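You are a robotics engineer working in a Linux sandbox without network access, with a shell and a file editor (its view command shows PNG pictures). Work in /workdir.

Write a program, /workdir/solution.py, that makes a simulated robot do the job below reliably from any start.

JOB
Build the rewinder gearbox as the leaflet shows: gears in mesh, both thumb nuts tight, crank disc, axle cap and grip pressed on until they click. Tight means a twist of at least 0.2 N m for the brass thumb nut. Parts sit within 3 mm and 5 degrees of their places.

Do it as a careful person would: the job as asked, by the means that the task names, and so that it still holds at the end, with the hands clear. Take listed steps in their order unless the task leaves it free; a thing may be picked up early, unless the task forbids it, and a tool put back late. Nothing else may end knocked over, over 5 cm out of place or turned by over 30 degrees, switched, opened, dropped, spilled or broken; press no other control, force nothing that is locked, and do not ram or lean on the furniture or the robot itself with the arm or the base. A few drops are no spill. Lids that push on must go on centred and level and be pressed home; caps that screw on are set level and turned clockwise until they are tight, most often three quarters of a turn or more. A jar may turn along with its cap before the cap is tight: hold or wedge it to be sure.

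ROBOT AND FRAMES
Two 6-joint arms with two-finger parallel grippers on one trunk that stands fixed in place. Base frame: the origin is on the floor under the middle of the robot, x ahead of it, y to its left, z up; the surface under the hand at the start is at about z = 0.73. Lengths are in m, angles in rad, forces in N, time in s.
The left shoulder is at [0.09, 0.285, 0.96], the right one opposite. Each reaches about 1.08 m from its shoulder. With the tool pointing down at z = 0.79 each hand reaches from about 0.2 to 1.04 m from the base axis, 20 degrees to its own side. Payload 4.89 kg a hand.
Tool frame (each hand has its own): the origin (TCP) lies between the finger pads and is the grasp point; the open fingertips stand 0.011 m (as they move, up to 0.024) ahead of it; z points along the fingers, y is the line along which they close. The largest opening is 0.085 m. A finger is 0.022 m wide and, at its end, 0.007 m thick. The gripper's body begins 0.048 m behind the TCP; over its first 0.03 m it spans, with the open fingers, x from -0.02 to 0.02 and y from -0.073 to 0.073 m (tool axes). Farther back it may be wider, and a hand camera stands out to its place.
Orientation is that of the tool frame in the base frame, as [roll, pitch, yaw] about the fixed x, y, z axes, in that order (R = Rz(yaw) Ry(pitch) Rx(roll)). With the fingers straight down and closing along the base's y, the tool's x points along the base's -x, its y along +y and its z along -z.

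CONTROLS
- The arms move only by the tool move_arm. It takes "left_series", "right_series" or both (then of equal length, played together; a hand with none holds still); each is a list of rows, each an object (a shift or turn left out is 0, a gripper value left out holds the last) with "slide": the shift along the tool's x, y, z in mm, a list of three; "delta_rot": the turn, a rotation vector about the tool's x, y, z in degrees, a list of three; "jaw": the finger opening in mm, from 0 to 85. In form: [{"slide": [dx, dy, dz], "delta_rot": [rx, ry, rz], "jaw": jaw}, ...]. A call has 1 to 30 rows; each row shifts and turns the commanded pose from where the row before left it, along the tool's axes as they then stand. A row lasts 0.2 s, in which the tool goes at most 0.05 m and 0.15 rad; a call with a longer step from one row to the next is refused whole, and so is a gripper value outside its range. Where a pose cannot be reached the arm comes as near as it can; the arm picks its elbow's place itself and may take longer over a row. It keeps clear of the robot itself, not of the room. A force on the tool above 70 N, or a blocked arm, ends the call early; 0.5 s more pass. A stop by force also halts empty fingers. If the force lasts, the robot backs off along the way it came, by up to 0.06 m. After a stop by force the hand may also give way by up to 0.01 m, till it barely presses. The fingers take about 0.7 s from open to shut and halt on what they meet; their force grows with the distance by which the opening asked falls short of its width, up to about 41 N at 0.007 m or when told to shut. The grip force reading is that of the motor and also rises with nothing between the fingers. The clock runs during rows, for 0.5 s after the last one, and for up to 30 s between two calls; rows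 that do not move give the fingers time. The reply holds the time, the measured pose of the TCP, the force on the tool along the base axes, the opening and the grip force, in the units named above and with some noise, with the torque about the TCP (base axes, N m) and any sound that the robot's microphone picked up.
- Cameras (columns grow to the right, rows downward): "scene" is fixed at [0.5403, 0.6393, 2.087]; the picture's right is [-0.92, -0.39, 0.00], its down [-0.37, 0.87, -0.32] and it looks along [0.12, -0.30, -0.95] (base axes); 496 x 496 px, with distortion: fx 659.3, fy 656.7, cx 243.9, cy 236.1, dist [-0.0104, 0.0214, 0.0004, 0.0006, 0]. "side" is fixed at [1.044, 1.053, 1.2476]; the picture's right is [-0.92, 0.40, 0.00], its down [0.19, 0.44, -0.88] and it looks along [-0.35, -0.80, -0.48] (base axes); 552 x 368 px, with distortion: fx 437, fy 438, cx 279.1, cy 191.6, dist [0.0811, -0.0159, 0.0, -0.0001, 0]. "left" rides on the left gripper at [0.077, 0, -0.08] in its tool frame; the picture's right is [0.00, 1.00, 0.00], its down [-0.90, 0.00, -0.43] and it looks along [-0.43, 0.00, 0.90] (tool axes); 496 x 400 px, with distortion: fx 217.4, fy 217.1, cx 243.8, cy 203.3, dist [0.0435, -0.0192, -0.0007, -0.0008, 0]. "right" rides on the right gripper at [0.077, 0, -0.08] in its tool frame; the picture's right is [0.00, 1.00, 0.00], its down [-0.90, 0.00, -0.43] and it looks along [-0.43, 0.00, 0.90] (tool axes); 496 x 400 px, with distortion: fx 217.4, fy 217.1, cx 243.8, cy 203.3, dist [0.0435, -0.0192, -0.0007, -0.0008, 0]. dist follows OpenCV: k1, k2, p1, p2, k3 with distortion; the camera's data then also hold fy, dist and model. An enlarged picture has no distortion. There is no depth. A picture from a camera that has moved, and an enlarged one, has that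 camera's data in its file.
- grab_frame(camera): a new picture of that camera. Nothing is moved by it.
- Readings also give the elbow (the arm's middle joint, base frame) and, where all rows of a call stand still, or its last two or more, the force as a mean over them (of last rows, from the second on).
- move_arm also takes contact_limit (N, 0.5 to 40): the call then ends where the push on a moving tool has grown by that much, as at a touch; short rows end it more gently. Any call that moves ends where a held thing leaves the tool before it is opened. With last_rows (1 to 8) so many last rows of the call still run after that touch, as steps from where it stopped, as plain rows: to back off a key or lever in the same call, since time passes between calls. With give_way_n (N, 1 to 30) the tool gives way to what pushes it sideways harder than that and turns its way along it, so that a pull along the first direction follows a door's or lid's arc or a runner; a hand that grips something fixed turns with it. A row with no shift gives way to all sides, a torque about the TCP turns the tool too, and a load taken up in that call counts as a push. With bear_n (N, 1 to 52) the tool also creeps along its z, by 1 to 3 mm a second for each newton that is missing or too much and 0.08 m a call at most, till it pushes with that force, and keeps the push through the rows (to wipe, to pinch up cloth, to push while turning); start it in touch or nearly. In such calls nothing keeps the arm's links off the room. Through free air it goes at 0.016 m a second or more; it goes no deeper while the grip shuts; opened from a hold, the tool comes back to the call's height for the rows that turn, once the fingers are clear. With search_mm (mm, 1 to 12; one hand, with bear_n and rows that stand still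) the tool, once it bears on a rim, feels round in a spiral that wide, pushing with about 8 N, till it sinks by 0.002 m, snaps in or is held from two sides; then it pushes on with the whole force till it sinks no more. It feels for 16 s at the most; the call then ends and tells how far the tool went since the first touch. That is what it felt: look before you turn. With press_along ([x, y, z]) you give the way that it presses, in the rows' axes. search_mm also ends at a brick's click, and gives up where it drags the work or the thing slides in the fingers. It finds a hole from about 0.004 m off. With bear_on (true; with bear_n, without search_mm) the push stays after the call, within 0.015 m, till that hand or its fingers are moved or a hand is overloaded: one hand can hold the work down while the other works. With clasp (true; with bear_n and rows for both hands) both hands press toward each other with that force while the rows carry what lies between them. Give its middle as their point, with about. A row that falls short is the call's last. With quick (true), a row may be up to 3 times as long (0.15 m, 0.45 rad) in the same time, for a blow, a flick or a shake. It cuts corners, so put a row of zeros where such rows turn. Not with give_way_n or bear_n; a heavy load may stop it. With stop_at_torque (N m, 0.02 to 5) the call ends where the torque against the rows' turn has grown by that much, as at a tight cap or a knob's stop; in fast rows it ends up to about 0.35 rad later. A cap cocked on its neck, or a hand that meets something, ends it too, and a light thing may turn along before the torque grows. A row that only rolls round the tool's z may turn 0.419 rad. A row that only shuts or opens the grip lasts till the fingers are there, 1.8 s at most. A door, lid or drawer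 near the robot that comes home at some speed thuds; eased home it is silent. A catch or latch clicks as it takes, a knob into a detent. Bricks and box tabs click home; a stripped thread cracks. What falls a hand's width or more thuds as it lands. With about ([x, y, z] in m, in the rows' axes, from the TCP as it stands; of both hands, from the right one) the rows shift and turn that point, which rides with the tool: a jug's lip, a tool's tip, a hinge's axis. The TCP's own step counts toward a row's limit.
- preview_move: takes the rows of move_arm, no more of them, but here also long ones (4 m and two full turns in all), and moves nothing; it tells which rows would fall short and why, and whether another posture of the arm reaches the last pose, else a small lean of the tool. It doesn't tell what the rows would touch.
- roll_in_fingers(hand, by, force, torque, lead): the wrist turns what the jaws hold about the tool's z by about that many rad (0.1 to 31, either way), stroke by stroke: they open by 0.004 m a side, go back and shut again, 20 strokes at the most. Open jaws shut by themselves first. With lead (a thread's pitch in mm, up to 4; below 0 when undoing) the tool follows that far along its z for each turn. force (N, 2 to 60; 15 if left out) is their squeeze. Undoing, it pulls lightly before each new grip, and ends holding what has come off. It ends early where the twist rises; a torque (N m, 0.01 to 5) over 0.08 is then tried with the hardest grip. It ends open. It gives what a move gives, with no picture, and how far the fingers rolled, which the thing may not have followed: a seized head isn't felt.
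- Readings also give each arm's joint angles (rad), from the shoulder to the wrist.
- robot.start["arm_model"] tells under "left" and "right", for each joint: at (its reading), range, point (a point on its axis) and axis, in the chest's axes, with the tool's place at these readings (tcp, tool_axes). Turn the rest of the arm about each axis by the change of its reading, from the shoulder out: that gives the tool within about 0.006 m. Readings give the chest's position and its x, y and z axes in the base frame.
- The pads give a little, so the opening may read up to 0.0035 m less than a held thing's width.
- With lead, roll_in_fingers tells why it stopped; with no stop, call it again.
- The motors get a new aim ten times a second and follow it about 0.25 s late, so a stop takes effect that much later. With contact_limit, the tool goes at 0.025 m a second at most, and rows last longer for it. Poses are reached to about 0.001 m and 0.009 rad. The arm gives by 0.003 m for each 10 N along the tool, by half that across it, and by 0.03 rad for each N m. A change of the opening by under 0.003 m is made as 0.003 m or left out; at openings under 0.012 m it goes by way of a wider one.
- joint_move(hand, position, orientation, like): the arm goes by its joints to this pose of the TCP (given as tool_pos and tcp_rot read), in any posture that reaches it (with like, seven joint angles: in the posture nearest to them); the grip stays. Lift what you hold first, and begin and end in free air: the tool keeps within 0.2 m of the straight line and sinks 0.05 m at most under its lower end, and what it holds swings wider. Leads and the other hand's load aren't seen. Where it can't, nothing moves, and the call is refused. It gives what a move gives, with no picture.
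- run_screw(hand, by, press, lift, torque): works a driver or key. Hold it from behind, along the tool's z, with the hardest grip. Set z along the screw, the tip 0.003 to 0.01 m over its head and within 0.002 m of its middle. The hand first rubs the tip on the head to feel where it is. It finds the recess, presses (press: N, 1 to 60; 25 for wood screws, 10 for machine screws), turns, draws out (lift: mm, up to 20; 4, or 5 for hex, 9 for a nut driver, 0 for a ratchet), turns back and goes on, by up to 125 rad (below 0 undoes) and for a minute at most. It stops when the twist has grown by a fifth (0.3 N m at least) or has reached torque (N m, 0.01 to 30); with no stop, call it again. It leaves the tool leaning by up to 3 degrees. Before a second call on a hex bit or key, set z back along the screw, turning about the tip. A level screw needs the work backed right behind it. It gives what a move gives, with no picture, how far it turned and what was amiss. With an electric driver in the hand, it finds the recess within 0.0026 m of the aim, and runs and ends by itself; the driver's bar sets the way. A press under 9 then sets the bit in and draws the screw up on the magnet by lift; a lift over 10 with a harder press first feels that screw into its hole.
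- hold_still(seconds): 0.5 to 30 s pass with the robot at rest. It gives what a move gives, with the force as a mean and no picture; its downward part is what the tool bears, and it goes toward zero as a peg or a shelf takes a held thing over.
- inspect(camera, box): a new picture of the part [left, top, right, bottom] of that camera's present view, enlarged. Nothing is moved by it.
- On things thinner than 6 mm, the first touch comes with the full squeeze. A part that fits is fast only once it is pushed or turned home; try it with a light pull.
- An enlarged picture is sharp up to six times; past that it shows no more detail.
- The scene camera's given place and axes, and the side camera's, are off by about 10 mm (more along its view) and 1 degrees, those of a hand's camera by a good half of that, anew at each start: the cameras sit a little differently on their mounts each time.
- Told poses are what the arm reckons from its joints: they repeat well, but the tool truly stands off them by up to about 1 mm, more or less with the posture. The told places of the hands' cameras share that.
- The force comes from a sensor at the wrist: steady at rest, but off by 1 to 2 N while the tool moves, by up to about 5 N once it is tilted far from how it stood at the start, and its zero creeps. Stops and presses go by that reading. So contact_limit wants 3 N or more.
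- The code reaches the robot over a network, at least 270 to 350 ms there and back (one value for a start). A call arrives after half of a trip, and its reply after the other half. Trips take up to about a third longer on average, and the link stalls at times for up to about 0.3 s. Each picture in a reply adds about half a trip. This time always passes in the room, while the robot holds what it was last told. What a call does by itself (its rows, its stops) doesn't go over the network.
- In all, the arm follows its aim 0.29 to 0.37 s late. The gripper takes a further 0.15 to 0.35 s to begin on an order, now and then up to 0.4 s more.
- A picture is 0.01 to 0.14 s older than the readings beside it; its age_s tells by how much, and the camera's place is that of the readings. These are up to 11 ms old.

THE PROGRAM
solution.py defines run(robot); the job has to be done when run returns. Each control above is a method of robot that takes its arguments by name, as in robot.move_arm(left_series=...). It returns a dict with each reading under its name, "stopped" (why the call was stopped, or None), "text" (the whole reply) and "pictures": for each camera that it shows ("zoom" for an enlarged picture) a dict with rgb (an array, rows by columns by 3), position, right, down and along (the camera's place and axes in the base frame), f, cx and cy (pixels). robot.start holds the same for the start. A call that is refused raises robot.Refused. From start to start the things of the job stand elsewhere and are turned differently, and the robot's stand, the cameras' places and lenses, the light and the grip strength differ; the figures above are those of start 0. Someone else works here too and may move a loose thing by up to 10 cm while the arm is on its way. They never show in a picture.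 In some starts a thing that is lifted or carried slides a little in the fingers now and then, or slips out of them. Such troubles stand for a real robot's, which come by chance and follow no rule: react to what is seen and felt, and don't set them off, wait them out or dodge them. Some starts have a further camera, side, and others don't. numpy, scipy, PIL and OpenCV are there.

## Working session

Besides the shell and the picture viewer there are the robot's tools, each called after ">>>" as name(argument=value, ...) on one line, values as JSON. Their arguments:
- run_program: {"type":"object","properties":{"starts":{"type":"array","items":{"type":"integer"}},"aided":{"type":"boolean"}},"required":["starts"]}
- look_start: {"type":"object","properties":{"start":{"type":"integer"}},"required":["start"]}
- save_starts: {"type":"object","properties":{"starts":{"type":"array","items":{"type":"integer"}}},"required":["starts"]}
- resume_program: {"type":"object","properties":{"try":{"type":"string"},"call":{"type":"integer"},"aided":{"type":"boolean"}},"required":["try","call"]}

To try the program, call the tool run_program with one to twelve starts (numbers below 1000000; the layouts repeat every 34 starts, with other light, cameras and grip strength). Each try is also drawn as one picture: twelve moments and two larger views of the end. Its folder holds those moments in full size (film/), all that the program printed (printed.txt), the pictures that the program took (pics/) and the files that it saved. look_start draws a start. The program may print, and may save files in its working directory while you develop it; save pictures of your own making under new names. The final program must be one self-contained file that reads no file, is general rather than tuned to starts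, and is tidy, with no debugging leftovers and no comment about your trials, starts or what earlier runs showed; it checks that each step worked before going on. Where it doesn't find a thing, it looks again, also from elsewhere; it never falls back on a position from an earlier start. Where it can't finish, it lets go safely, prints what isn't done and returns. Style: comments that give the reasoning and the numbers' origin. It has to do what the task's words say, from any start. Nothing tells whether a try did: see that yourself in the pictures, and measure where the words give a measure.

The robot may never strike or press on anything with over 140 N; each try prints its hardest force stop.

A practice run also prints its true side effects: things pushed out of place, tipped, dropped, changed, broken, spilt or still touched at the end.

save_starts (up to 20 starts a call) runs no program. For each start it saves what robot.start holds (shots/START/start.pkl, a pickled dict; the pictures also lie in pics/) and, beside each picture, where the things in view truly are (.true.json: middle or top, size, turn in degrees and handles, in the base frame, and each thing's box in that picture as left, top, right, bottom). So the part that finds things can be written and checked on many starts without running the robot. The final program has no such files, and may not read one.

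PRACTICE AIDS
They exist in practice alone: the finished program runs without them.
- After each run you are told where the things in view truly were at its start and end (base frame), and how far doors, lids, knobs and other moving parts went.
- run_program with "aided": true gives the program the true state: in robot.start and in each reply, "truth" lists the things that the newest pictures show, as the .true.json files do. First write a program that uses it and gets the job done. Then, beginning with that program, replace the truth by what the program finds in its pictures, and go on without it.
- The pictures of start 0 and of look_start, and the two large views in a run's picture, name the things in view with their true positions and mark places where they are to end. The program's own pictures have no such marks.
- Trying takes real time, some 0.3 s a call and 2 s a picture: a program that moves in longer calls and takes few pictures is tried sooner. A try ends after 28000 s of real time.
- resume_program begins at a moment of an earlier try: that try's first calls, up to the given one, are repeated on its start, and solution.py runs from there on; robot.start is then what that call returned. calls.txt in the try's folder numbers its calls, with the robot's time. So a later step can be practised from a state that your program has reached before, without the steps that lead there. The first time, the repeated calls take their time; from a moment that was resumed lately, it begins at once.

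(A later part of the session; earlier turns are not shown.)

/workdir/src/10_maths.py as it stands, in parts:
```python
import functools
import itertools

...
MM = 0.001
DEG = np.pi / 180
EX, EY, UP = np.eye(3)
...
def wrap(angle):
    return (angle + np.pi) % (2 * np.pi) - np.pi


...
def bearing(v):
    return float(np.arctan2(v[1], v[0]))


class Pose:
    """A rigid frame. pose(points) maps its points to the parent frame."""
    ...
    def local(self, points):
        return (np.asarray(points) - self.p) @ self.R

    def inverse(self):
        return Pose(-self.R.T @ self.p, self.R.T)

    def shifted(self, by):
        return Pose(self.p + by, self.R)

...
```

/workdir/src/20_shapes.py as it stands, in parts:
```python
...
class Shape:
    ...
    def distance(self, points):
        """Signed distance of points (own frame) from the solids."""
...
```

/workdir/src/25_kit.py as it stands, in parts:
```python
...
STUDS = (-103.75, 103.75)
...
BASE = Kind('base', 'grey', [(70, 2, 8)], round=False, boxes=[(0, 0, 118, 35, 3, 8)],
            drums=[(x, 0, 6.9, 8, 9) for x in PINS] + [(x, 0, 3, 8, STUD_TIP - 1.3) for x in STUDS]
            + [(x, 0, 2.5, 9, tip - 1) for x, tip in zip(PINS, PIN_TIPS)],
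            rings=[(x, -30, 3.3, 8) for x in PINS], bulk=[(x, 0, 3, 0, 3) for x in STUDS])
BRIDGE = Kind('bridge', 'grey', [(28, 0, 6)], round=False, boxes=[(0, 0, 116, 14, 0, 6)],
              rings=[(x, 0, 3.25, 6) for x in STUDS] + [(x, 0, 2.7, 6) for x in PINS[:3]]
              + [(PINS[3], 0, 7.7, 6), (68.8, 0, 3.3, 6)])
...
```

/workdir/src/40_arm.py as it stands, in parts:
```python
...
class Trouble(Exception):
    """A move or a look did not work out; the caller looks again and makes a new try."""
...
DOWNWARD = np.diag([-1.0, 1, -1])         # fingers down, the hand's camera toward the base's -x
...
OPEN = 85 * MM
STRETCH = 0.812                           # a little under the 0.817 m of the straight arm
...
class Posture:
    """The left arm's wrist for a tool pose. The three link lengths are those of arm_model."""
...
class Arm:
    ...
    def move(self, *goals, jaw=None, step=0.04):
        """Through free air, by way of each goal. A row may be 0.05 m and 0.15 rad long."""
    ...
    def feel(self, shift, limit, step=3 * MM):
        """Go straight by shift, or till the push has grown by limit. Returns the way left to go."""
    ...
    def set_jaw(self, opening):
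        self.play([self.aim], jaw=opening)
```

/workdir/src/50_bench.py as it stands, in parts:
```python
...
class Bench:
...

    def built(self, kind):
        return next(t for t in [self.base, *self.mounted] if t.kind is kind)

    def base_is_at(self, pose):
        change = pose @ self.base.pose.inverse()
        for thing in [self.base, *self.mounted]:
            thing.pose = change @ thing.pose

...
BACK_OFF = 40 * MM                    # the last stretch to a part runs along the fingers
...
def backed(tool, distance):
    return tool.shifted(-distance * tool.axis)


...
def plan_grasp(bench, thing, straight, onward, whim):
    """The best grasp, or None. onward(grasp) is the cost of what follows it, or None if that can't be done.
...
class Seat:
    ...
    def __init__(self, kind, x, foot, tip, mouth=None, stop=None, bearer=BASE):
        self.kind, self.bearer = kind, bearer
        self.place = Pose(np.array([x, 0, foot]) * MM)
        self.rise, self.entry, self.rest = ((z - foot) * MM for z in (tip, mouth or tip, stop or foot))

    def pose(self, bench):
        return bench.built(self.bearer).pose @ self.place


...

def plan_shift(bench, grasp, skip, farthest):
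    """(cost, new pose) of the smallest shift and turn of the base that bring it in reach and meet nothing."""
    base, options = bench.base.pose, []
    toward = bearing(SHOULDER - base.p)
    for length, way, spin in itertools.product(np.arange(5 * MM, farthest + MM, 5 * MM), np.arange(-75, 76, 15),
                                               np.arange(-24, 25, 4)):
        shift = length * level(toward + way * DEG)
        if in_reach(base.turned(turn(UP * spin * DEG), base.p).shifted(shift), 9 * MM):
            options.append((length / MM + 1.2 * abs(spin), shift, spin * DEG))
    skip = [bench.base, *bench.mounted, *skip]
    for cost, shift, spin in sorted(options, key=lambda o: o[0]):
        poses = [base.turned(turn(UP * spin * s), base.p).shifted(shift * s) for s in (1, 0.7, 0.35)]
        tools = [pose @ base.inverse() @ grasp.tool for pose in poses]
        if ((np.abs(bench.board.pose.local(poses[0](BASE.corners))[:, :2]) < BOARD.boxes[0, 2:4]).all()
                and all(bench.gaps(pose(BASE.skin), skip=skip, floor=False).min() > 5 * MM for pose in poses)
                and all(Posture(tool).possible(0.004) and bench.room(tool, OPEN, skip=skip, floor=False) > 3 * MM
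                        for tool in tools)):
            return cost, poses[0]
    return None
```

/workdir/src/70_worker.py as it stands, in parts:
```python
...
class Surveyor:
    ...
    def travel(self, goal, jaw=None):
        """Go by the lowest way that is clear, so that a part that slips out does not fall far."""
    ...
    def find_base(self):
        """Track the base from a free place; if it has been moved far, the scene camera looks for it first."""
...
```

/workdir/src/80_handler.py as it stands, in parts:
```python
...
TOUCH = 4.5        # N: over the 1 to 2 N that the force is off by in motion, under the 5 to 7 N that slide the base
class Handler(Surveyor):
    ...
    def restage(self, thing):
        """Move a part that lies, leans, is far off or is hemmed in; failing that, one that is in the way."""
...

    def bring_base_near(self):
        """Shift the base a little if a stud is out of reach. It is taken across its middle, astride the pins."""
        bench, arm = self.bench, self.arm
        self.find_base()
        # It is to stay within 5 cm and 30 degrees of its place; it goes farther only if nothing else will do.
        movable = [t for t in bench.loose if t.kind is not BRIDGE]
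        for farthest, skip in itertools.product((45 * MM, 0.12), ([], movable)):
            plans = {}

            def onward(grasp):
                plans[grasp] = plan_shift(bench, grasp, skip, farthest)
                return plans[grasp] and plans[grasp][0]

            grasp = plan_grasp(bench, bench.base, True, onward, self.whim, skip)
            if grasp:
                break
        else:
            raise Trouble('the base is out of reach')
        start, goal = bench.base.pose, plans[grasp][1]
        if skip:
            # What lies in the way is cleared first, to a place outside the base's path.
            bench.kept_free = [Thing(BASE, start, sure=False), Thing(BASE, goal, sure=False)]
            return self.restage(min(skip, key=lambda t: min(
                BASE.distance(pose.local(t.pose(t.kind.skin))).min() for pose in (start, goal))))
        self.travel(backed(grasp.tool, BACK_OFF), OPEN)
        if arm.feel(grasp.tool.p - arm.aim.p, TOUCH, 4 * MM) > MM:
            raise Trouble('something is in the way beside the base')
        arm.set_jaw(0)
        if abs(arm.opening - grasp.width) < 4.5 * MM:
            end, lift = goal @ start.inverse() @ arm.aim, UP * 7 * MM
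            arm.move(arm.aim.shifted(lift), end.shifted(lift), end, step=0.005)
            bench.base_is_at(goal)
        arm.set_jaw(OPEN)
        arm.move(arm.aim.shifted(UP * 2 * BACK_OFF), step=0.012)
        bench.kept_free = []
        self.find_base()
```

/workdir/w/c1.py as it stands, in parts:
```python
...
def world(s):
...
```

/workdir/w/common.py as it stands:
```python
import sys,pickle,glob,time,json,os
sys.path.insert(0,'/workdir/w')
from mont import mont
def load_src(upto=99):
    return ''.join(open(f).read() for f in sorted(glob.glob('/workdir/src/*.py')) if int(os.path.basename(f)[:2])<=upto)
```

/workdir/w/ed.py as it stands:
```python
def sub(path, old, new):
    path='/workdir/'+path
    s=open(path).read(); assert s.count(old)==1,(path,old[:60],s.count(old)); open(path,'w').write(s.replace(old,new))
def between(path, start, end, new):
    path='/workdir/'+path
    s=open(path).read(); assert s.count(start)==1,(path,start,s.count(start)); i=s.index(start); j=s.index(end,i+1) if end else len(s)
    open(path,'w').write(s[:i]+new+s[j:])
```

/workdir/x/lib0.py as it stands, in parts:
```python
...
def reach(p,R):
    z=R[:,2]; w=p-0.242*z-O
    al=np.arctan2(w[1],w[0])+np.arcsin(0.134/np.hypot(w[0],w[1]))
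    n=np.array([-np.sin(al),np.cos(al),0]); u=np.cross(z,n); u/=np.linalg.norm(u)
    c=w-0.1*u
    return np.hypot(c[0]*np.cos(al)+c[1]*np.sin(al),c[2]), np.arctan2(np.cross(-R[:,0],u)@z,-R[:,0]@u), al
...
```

```bash
cd /workdir && tail -n +49 runs/020_start13/log.txt | cut -c1-260; for r in 017_start13 018_start13; do echo == $r; cut -c1-250 runs/$r/log.txt | head -36; done
```

```text
573 1432s === STEP 13 down state573
575 1435s press 8 tcp [69.    0.28 97.14] head 46 F [-0.4 -1.8  8.2] M [0.03 0.14 0.03] w 12.9  base [ 0  0 35] -134  disc [52  0 67] -132 e cap [52  0 70] 27  grip [69  0 77] 119
577 1438s press 15 tcp [69.08  0.77 96.74] head 46 F [-1.5 -1.8 13.8] M [-0.02  0.09  0.03] w 12.9  base [ 0  0 35] -134  disc [52  1 67] -132 e cap [52  0 70] 27  grip [70  1 77] 119
579 1442s press 22 tcp [69.37  1.48 96.34] head 46 F [-3.5 -3.4 22.4] M [-0.07  0.15  0.02] w 12.9  base [ 0  0 35] -134  disc [52  1 67] -130 e cap [52  0 70] 27  grip [70  1 76] 118
580 1445s    ~ move_arm {'bear_n': 30} None ['heard: snap']
581 1445s press 30 tcp [69.17  1.97 94.74] head 46 F [-5.8 -2.9 29. ] M [-0.07  0.21  0.04] w 12.9  base [ 0  0 35] -134  disc [52  1 67] -129 e cap [52  0 70] 27  grip [70  3 75] 119
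583 1448s press 38 tcp [68.11  2.2  86.34] head 46 F [-6.7  0.8 38.1] M [-0.01  0.23  0.05] w 12.9  base [ 0  0 35] -134  disc [52  1 67] -129 e cap [52  0 70] 27  grip [70  3 75] 119
585 1451s press 45 tcp [68.04  2.42 86.24] head 46 F [-9.2  1.7 45.7] M [-0.02  0.27  0.05] w 12.9  base [-1  1 35] -134  disc [52  1 67] -129 e cap [52  0 70] 27  grip [70  3 75] 119
591 1459s   base True 0.79 3 [ 0.04 -0.22  0.41] [-0.04  0.    0.07]
592 1459s seat grip True 0.71/0.69 [0.48 0.39 0.95] tilt 0.5
592 1459s end tcp [ 65.88 -34.06 134.93] head 46 F [ 0.2  0.4 -1.2] M [-0.08 -0.1  -0.02] w 24.5  base [-1  1 35] -134  disc [51  1 67] -130 e cap [51  1 70] 27  grip [69  1 76] 118
592 1459s === STEP 13  state592
== 017_start13
396 956s    ~ roll_in_fingers {'hand': 'left', 'by': 31, 'lead': 1.0, 'torque': 0.3} None ['fingers rolled: 16.755', 'strokes: 6']
397 956s roll tcp [-104.05    0.11   80.42] head -153 F [ 0.  -0.2 -0.5] M [ 0.03 -0.01  0.  ] w 37.1  base [-1  0 36] -134 b nut [-105   -1   60] -50
397 956s ['stopped', 'text', 'clock', 'chest position', 'chest axes', 'fingers rolled', 'strokes', 'truth', 'pictures']
398 982s    ~ roll_in_fingers {'hand': 'left', 'by': 3, 'lead': 1.0, 'torque': 0.3} None ['fingers rolled: 3.002', 'strokes: 3']
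399 982s roll tcp [-104.04    0.25   80.12] head -145 F [-0.3  0.2 -0.3] M [-0.03 -0.05  0.02] w 37.1  base [-1  0 36] -134 b nut [-105   -1   60] 140
400 984s shut tcp [-104.04    0.25   80.22] head -145 F [-0.4 -0.1  0.1] M [ 0.03 -0.06  0.02] w 24.8  base [-1  0 36] -134 b nut [-105   -1   60] 140
402 988s twist tcp [-104.04    0.25   80.22] head -145 F [-0.4  0.1 -0.3] M [ 0.   -0.07  0.04] w 24.8  base [-1  0 36] -134 b nut [-105   -1   60] 139
404 990s twist tcp [-104.04    0.25   80.22] head -146 F [-0.3  0.1 -0.2] M [ 0.   -0.04  0.04] w 24.8  base [-1  0 36] -134 b nut [-105   -1   60] 139
406 993s twist tcp [-104.04    0.25   80.22] head -146 F [-0.1  0.5 -0.2] M [-0.07 -0.02  0.04] w 24.8  base [-1  0 36] -134 b nut [-105   -1   60] 138
408 996s twist tcp [-104.04    0.25   80.22] head -147 F [-0.5 -0.2 -0.8] M [ 0.04 -0.06  0.04] w 24.8  base [-1  0 36] -134 b nut [-105   -1   60] 138
410 999s twist tcp [-104.04    0.25   80.22] head -148 F [-0.2 -0.2 -0.5] M [ 0.05 -0.03  0.03] w 24.8  base [-1  0 36] -134 b nut [-105   -1   60] 137
412 1002s twist tcp [-104.04    0.25   80.22] head -148 F [-0.2 -0.2 -0.7] M [ 0.04 -0.04  0.03] w 24.8  base [-1  0 36] -134 b nut [-105   -1   60] 137
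418 1007s   base True 0.71 3 [ 0.25 -0.07  0.36] [ 0.02 -0.01 -0.  ]
419 1007s seat thumb nut True 0.84/0.72 [-0.08 -0.14  0.78] tilt 0.6
419 1007s end tcp [-147.65   10.03  132.66] head -148 F [-0.3 -0.1 -0.7] M [ 0.04 -0.06  0.01] w 37.1  base [-1  0 35] -134 b nut [-105    0   59] 137
419 1007s === STEP 11  state419
== 018_start13
402 956s    ~ roll_in_fingers {'hand': 'left', 'by': 31, 'lead': 1.0, 'torque': 0.3} None ['fingers rolled: 16.755', 'strokes: 6']
403 956s roll tcp [-104.19   -0.03   80.72] head -153 F [ 0.  -0.2 -0.5] M [ 0.03 -0.01  0.  ] w 37.1  base [-1  0 36] -134 b nut [-105   -1   60] -50
404 1005s    ~ roll_in_fingers {'hand': 'left', 'by': 31, 'lead': 1.0, 'torque': 0.3} the twist at the wrist rose to the torque asked for ['fingers rolled: 5.253', 'strokes: 5']
405 1005s roll tcp [-104.19   -0.17   79.12] head -32 F [ 0.2  0.1 -1. ] M [0.   0.   0.02] w 36.4  base [-1  0 36] -134 b nut [-105   -1   59] -44
406 1007s shut tcp [-104.19   -0.17   79.22] head -32 F [ 1.3  0.2 -0.5] M [0.   0.09 0.06] w 24.5  base [-1  0 36] -134 b nut [-105   -1   59] -44
407 1009s twist tcp [-104.19   -0.17   79.22] head -32 F [ 1.2  0.  -0.8] M [ 0.02 -0.07  0.25] w 24.5  base [-1  0 36] -134 b nut [-105   -1   59] -44
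408 1011s twist tcp [-104.19   -0.17   79.22] head -33 F [ 0.3 -0.6 -0.9] M [0.07 0.12 0.27] w 24.5  base [-1  0 36] -134 b nut [-105   -1   59] -45
414 1016s   base True 0.74 3 [0.25 0.11 0.59] [-0.07 -0.03  0.05]
415 1016s seat thumb nut True 0.70/0.88 [-0.21 -0.08  0.79] tilt 0.3
415 1016s end tcp [-96.4    3.58 125.23] head -33 F [ 0.3  0.4 -0.7] M [-0.06 -0.02 -0.02] w 36.4  base [-1  0 35] -134 b nut [-105   -1   58] -45
415 1016s === STEP 11  state415
418 1026s   feel 40.2 left 0.0 dF [ 0.5 -0.2  0.9]
420 1029s pick thumb nut True 0.83 shift [ 0.08 -0.04 -0.05] tilt 0 lean 0 w 24.5/24.8 [ 0.42 -0.   27.61]
424 1033s   base True 0.82 3 [-0.34 -0.14  0.26] [-0.06 -0.01  0.03]
425 1033s   load 0.81 [ 0.4  -0.14 27.46] axis [-1.61 -0.12] at [104.85  -0.16  78.7 ] 
427 1037s   load 0.81 [ 0.41 -0.14 27.47] axis [-1.63 -0.13] at [103.25  -0.47  74.93] 
429 1039s   load 0.81 [ 0.41 -0.14 27.47] axis [-1.66 -0.1 ] at [103.48  -0.06  71.12] 
431 1044s   feel 15.5 left 7.5 dF [ 0.6 -0.2  0.7]
431 1044s down tcp [103.38   0.02  86.47] head 46 F [ 0.2 -0.3  0.7] M [0.03 0.03 0.02] w 24.8  base [ 0  0 35] -134 b nut [-104    0   58] -45 b nut [103  -1  64] 166
432 1112s    ~ roll_in_fingers {'hand': 'left', 'by': 31, 'lead': 1.0, 'torque': 0.3} None ['fingers rolled: 19.373', 'strokes: 7']
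433 1112s roll tcp [103.73  -0.34  84.17] head -163 F [ 0.1 -0.3 -0.2] M [ 0.05 -0.01  0.01] w 37.1  base [ 0  0 35] -134 b nut [-104    0   58] -45 b nut [103  -1  61] 137
434 1179s    ~ roll_in_fingers {'hand': 'left', 'by': 31, 'lead': 1.0, 'torque': 0.3} None ['fingers rolled: 15.708', 'strokes: 6']
435 1179s roll tcp [102.76   0.8   83.67] head -164 F [ 0.4 -0.1 -0.1] M [0.01 0.04 0.03] w 37.1  base [ 0  0 35] -134 b nut [-104    0   58] -45 b nut [103  -1  59] -43
436 1205s    ~ roll_in_fingers {'hand': 'left', 'by': 31, 'lead': 1.0, 'torque': 0.3} the twist at the wrist rose to the torque asked for ['fingers rolled: 2.182', 'strokes: 3']
437 1205s roll tcp [104.24   0.15  83.47] head -94 F [ 0.3 -0.1 -0.2] M [0.02 0.03 0.01] w 37.1  base [ 0  0 35] -134 b nut [-104    0   58] -45 b nut [103  -1  58] 149
438 1208s shut tcp [104.24   0.15  83.57] head -94 F [ 0.6  0.3 -0.2] M [-0.04  0.07  0.  ] w 24.8  base [ 0  0 35] -134 b nut [-104    0   58] -45 b nut [103  -1  58] 149
439 1209s twist tcp [104.24   0.15  83.57] head -94 F [ 0.8 -0.1 -0.4] M [0.   0.07 0.2 ] w 24.8  base [ 0  0 35] -134 b nut [-104    0   58] -45 b nut [103  -1  58] 149
440 1211s twist tcp [104.24   0.15  83.57] head -95 F [ 0.3 -0.3 -0.4] M [0.06 0.01 0.23] w 24.8  base [ 0  0 35] -134 b nut [-104    0   58] -45 b nut [103  -1  58] 149
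441 1213s twist tcp [104.24   0.15  83.57] head -95 F [-0.3  0.1 -0.3] M [ 0.01 -0.03  0.26] w 24.8  base [ 0  0 35] -134 b nut [-104    0   58] -45 b nut [103  -1  58] 148
446 1218s   base True 0.72 2 [ 0.03 -0.42  0.22] [-0.04  0.03 -0.3 ]
447 1218s seat thumb nut True 0.76/0.91 [ 0.2  -0.07  0.29] tilt 0.5
447 1218s end tcp [134.47 -20.6  114.85] head -96 F [-0.2  1.1 -1.2] M [-0.17 -0.14 -0.05] w 37.1  base [-1  1 35] -134 b nut [-104    0   58] -45 b nut [103   0  58] 148
447 1218s === STEP 11  state447
450 1228s   feel 40.2 left 0.0 dF [-0.5 -0.2  0.1]
452 1232s pick crank disc True 0.84 shift [ 0.35 -0.74 -0.42] tilt 0 lean 0 w 48.0/47.9 [ 0.36 -0.   25.5 ]
456 1237s   base True 0.63 3 [-0.74  0.34 -0.99] [ 0.01 -0.05 -0.14]
```

View /workdir/runs/020_start13/film.png

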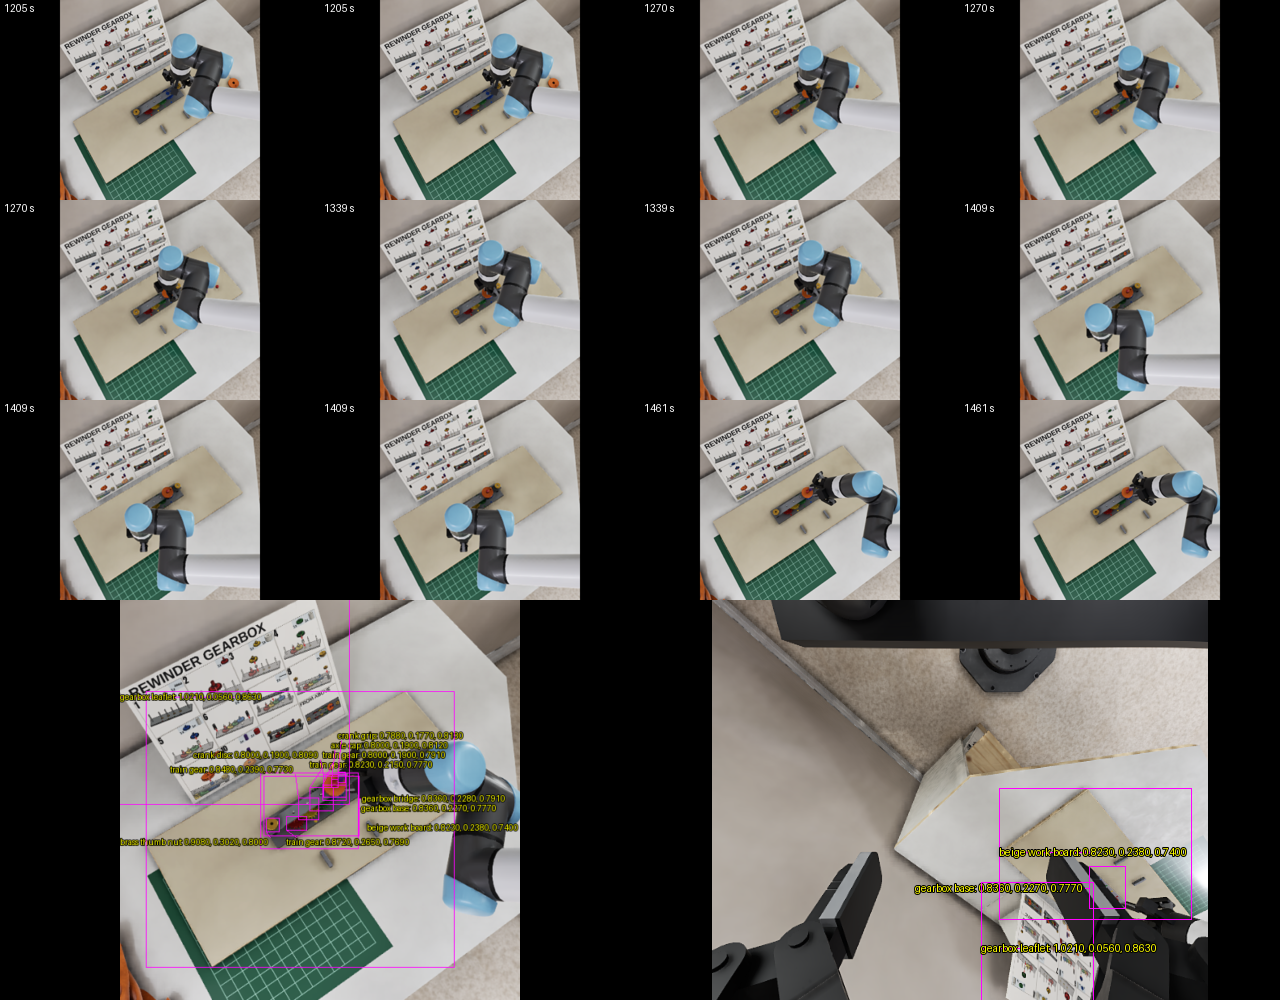

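```bash
cd /workdir && cp -r src /tmp/src_bak_$(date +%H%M) && PYTHONPATH=w python3 - <<'EOF'
from ed import *
sub('src/10_maths.py','import functools\n','import copy\nimport functools\n')
sub('src/50_bench.py','''    def built(self, kind):''','''    def without(self, things):
        other = copy.copy(self)
        other.loose = [t for t in self.loose if t not in things]
        return other

    def built(self, kind):''')
sub('src/50_bench.py','''        self.rise, self.entry, self.rest = ((z - foot) * MM for z in (tip, mouth or tip, stop or foot))
''','''        self.rise, entry, self.rest = ((z - foot) * MM for z in (tip, mouth or tip, stop or foot))
        # Below this height over its seat the part has found the fit. A touch reads about 1 mm high.
        self.entered = max(entry - 3 * MM, (entry + self.rest) / 2 + MM)
''')
sub('src/50_bench.py','def plan_shift(bench, grasp, skip, farthest):','def plan_shift(bench, grasp, farthest):')
sub('src/50_bench.py','    skip = [bench.base, *bench.mounted, *skip]\n','    skip = [bench.base, *bench.mounted]\n')
between('src/80_handler.py','    def bring_base_near(self):',None,'''    def bring_base_near(self):
        """Shift the base a little if a stud is out of reach. It is taken across its middle, astride the pins."""
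        bench, arm = self.bench, self.arm
        self.find_base()
        # It is to stay within 5 cm and 30 degrees of its place; it goes farther only if nothing else will do.
        movable = [t for t in bench.loose if t.kind is not BRIDGE]
        for farthest, cleared in itertools.product((45 * MM, 0.12), ([], movable)):
            bare, plans = bench.without(cleared), {}

            def onward(grasp):
                plans[grasp] = plan_shift(bare, grasp, farthest)
                return plans[grasp] and plans[grasp][0]

            grasp = plan_grasp(bare, bench.base, True, onward, self.whim)
            if grasp:
                break
        else:
            raise Trouble('the base is out of reach')
        start, goal = bench.base.pose, plans[grasp][1]
        if cleared:
            return self.restage(min(cleared, key=lambda t: min(
                BASE.distance(pose.local(t.pose(t.kind.skin))).min() for pose in (start, goal))))
        self.travel(backed(grasp.tool, BACK_OFF), OPEN)
        if arm.feel(grasp.tool.p - arm.aim.p, TOUCH, 4 * MM) > MM:
            raise Trouble('something is in the way beside the base')
        arm.set_jaw(0)
        if abs(arm.opening - grasp.width) < 4.5 * MM:
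            end, lift = goal @ start.inverse() @ arm.aim, UP * 7 * MM
            arm.move(arm.aim.shifted(lift), end.shifted(lift), end, step=0.005)
            bench.base_is_at(goal)
        arm.set_jaw(OPEN)
        self.back_out()
        self.find_base()
''')
EOF
cat > w/c4.py <<'EOF'
from c1 import *
for s in range(34):
    b=world(s); base=b.base.pose
    sp=min(STRETCH-Posture(Pose(base((x*MM,0,0.15)),DOWNWARD)).stretch for x in STUDS)
    if sp>0.03: continue
    o=''; t0=time.time()
    if sp<0.008:
        mov=[t for t in b.loose if t.kind is not BRIDGE]
        for far,cl in itertools.product((45*MM,0.12),([],mov)):
            bare=b.without(cl); plans={}
            def on(g):
                plans[g]=plan_shift(bare,g,far); return plans[g] and plans[g][0]
            g=plan_grasp(bare,b.base,True,on,lambda:0)
            if g:
                goal=plans[g][1]; o='far %.3f cleared %d shift %s spin %.0f tcp %s'%(far,len(cl),np.round((goal.p-base.p)*1e3),wrap(bearing(goal.R[:,0])-bearing(base.R[:,0]))/DEG,np.round(base.local(g.tool.p)*1e3))
                o+=str(sorted((round(min(BASE.distance(p.local(t.pose(t.kind.skin))).min() for p in (base,goal))*1e3),t.kind.name) for t in b.loose)[:3]); break
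        else: o='FAIL'
    print(s,'spare %.1f'%(sp*1e3),o,'%.1fs'%(time.time()-t0))
EOF
python3 w/c4.py
```

```text
1 spare -53.6 far 0.045 cleared 14 shift [-35.  -5.   0.] spin 20 tcp [ 0.  0. 18.][(1, 'short spacer'), (7, 'bridge'), (40, 'yellow gear')] 0.9s
9 spare -26.6 far 0.045 cleared 0 shift [-7.  7.  0.] spin 24 tcp [ 0.  0. 18.][(37, 'yellow gear'), (54, 'bridge'), (59, 'medium spacer')] 0.3s
20 spare -25.0 far 0.045 cleared 0 shift [-34.   8.   0.] spin 0 tcp [ 0.  0. 18.][(19, 'bridge'), (46, 'thumb nut'), (47, 'yellow gear')] 0.4s
```

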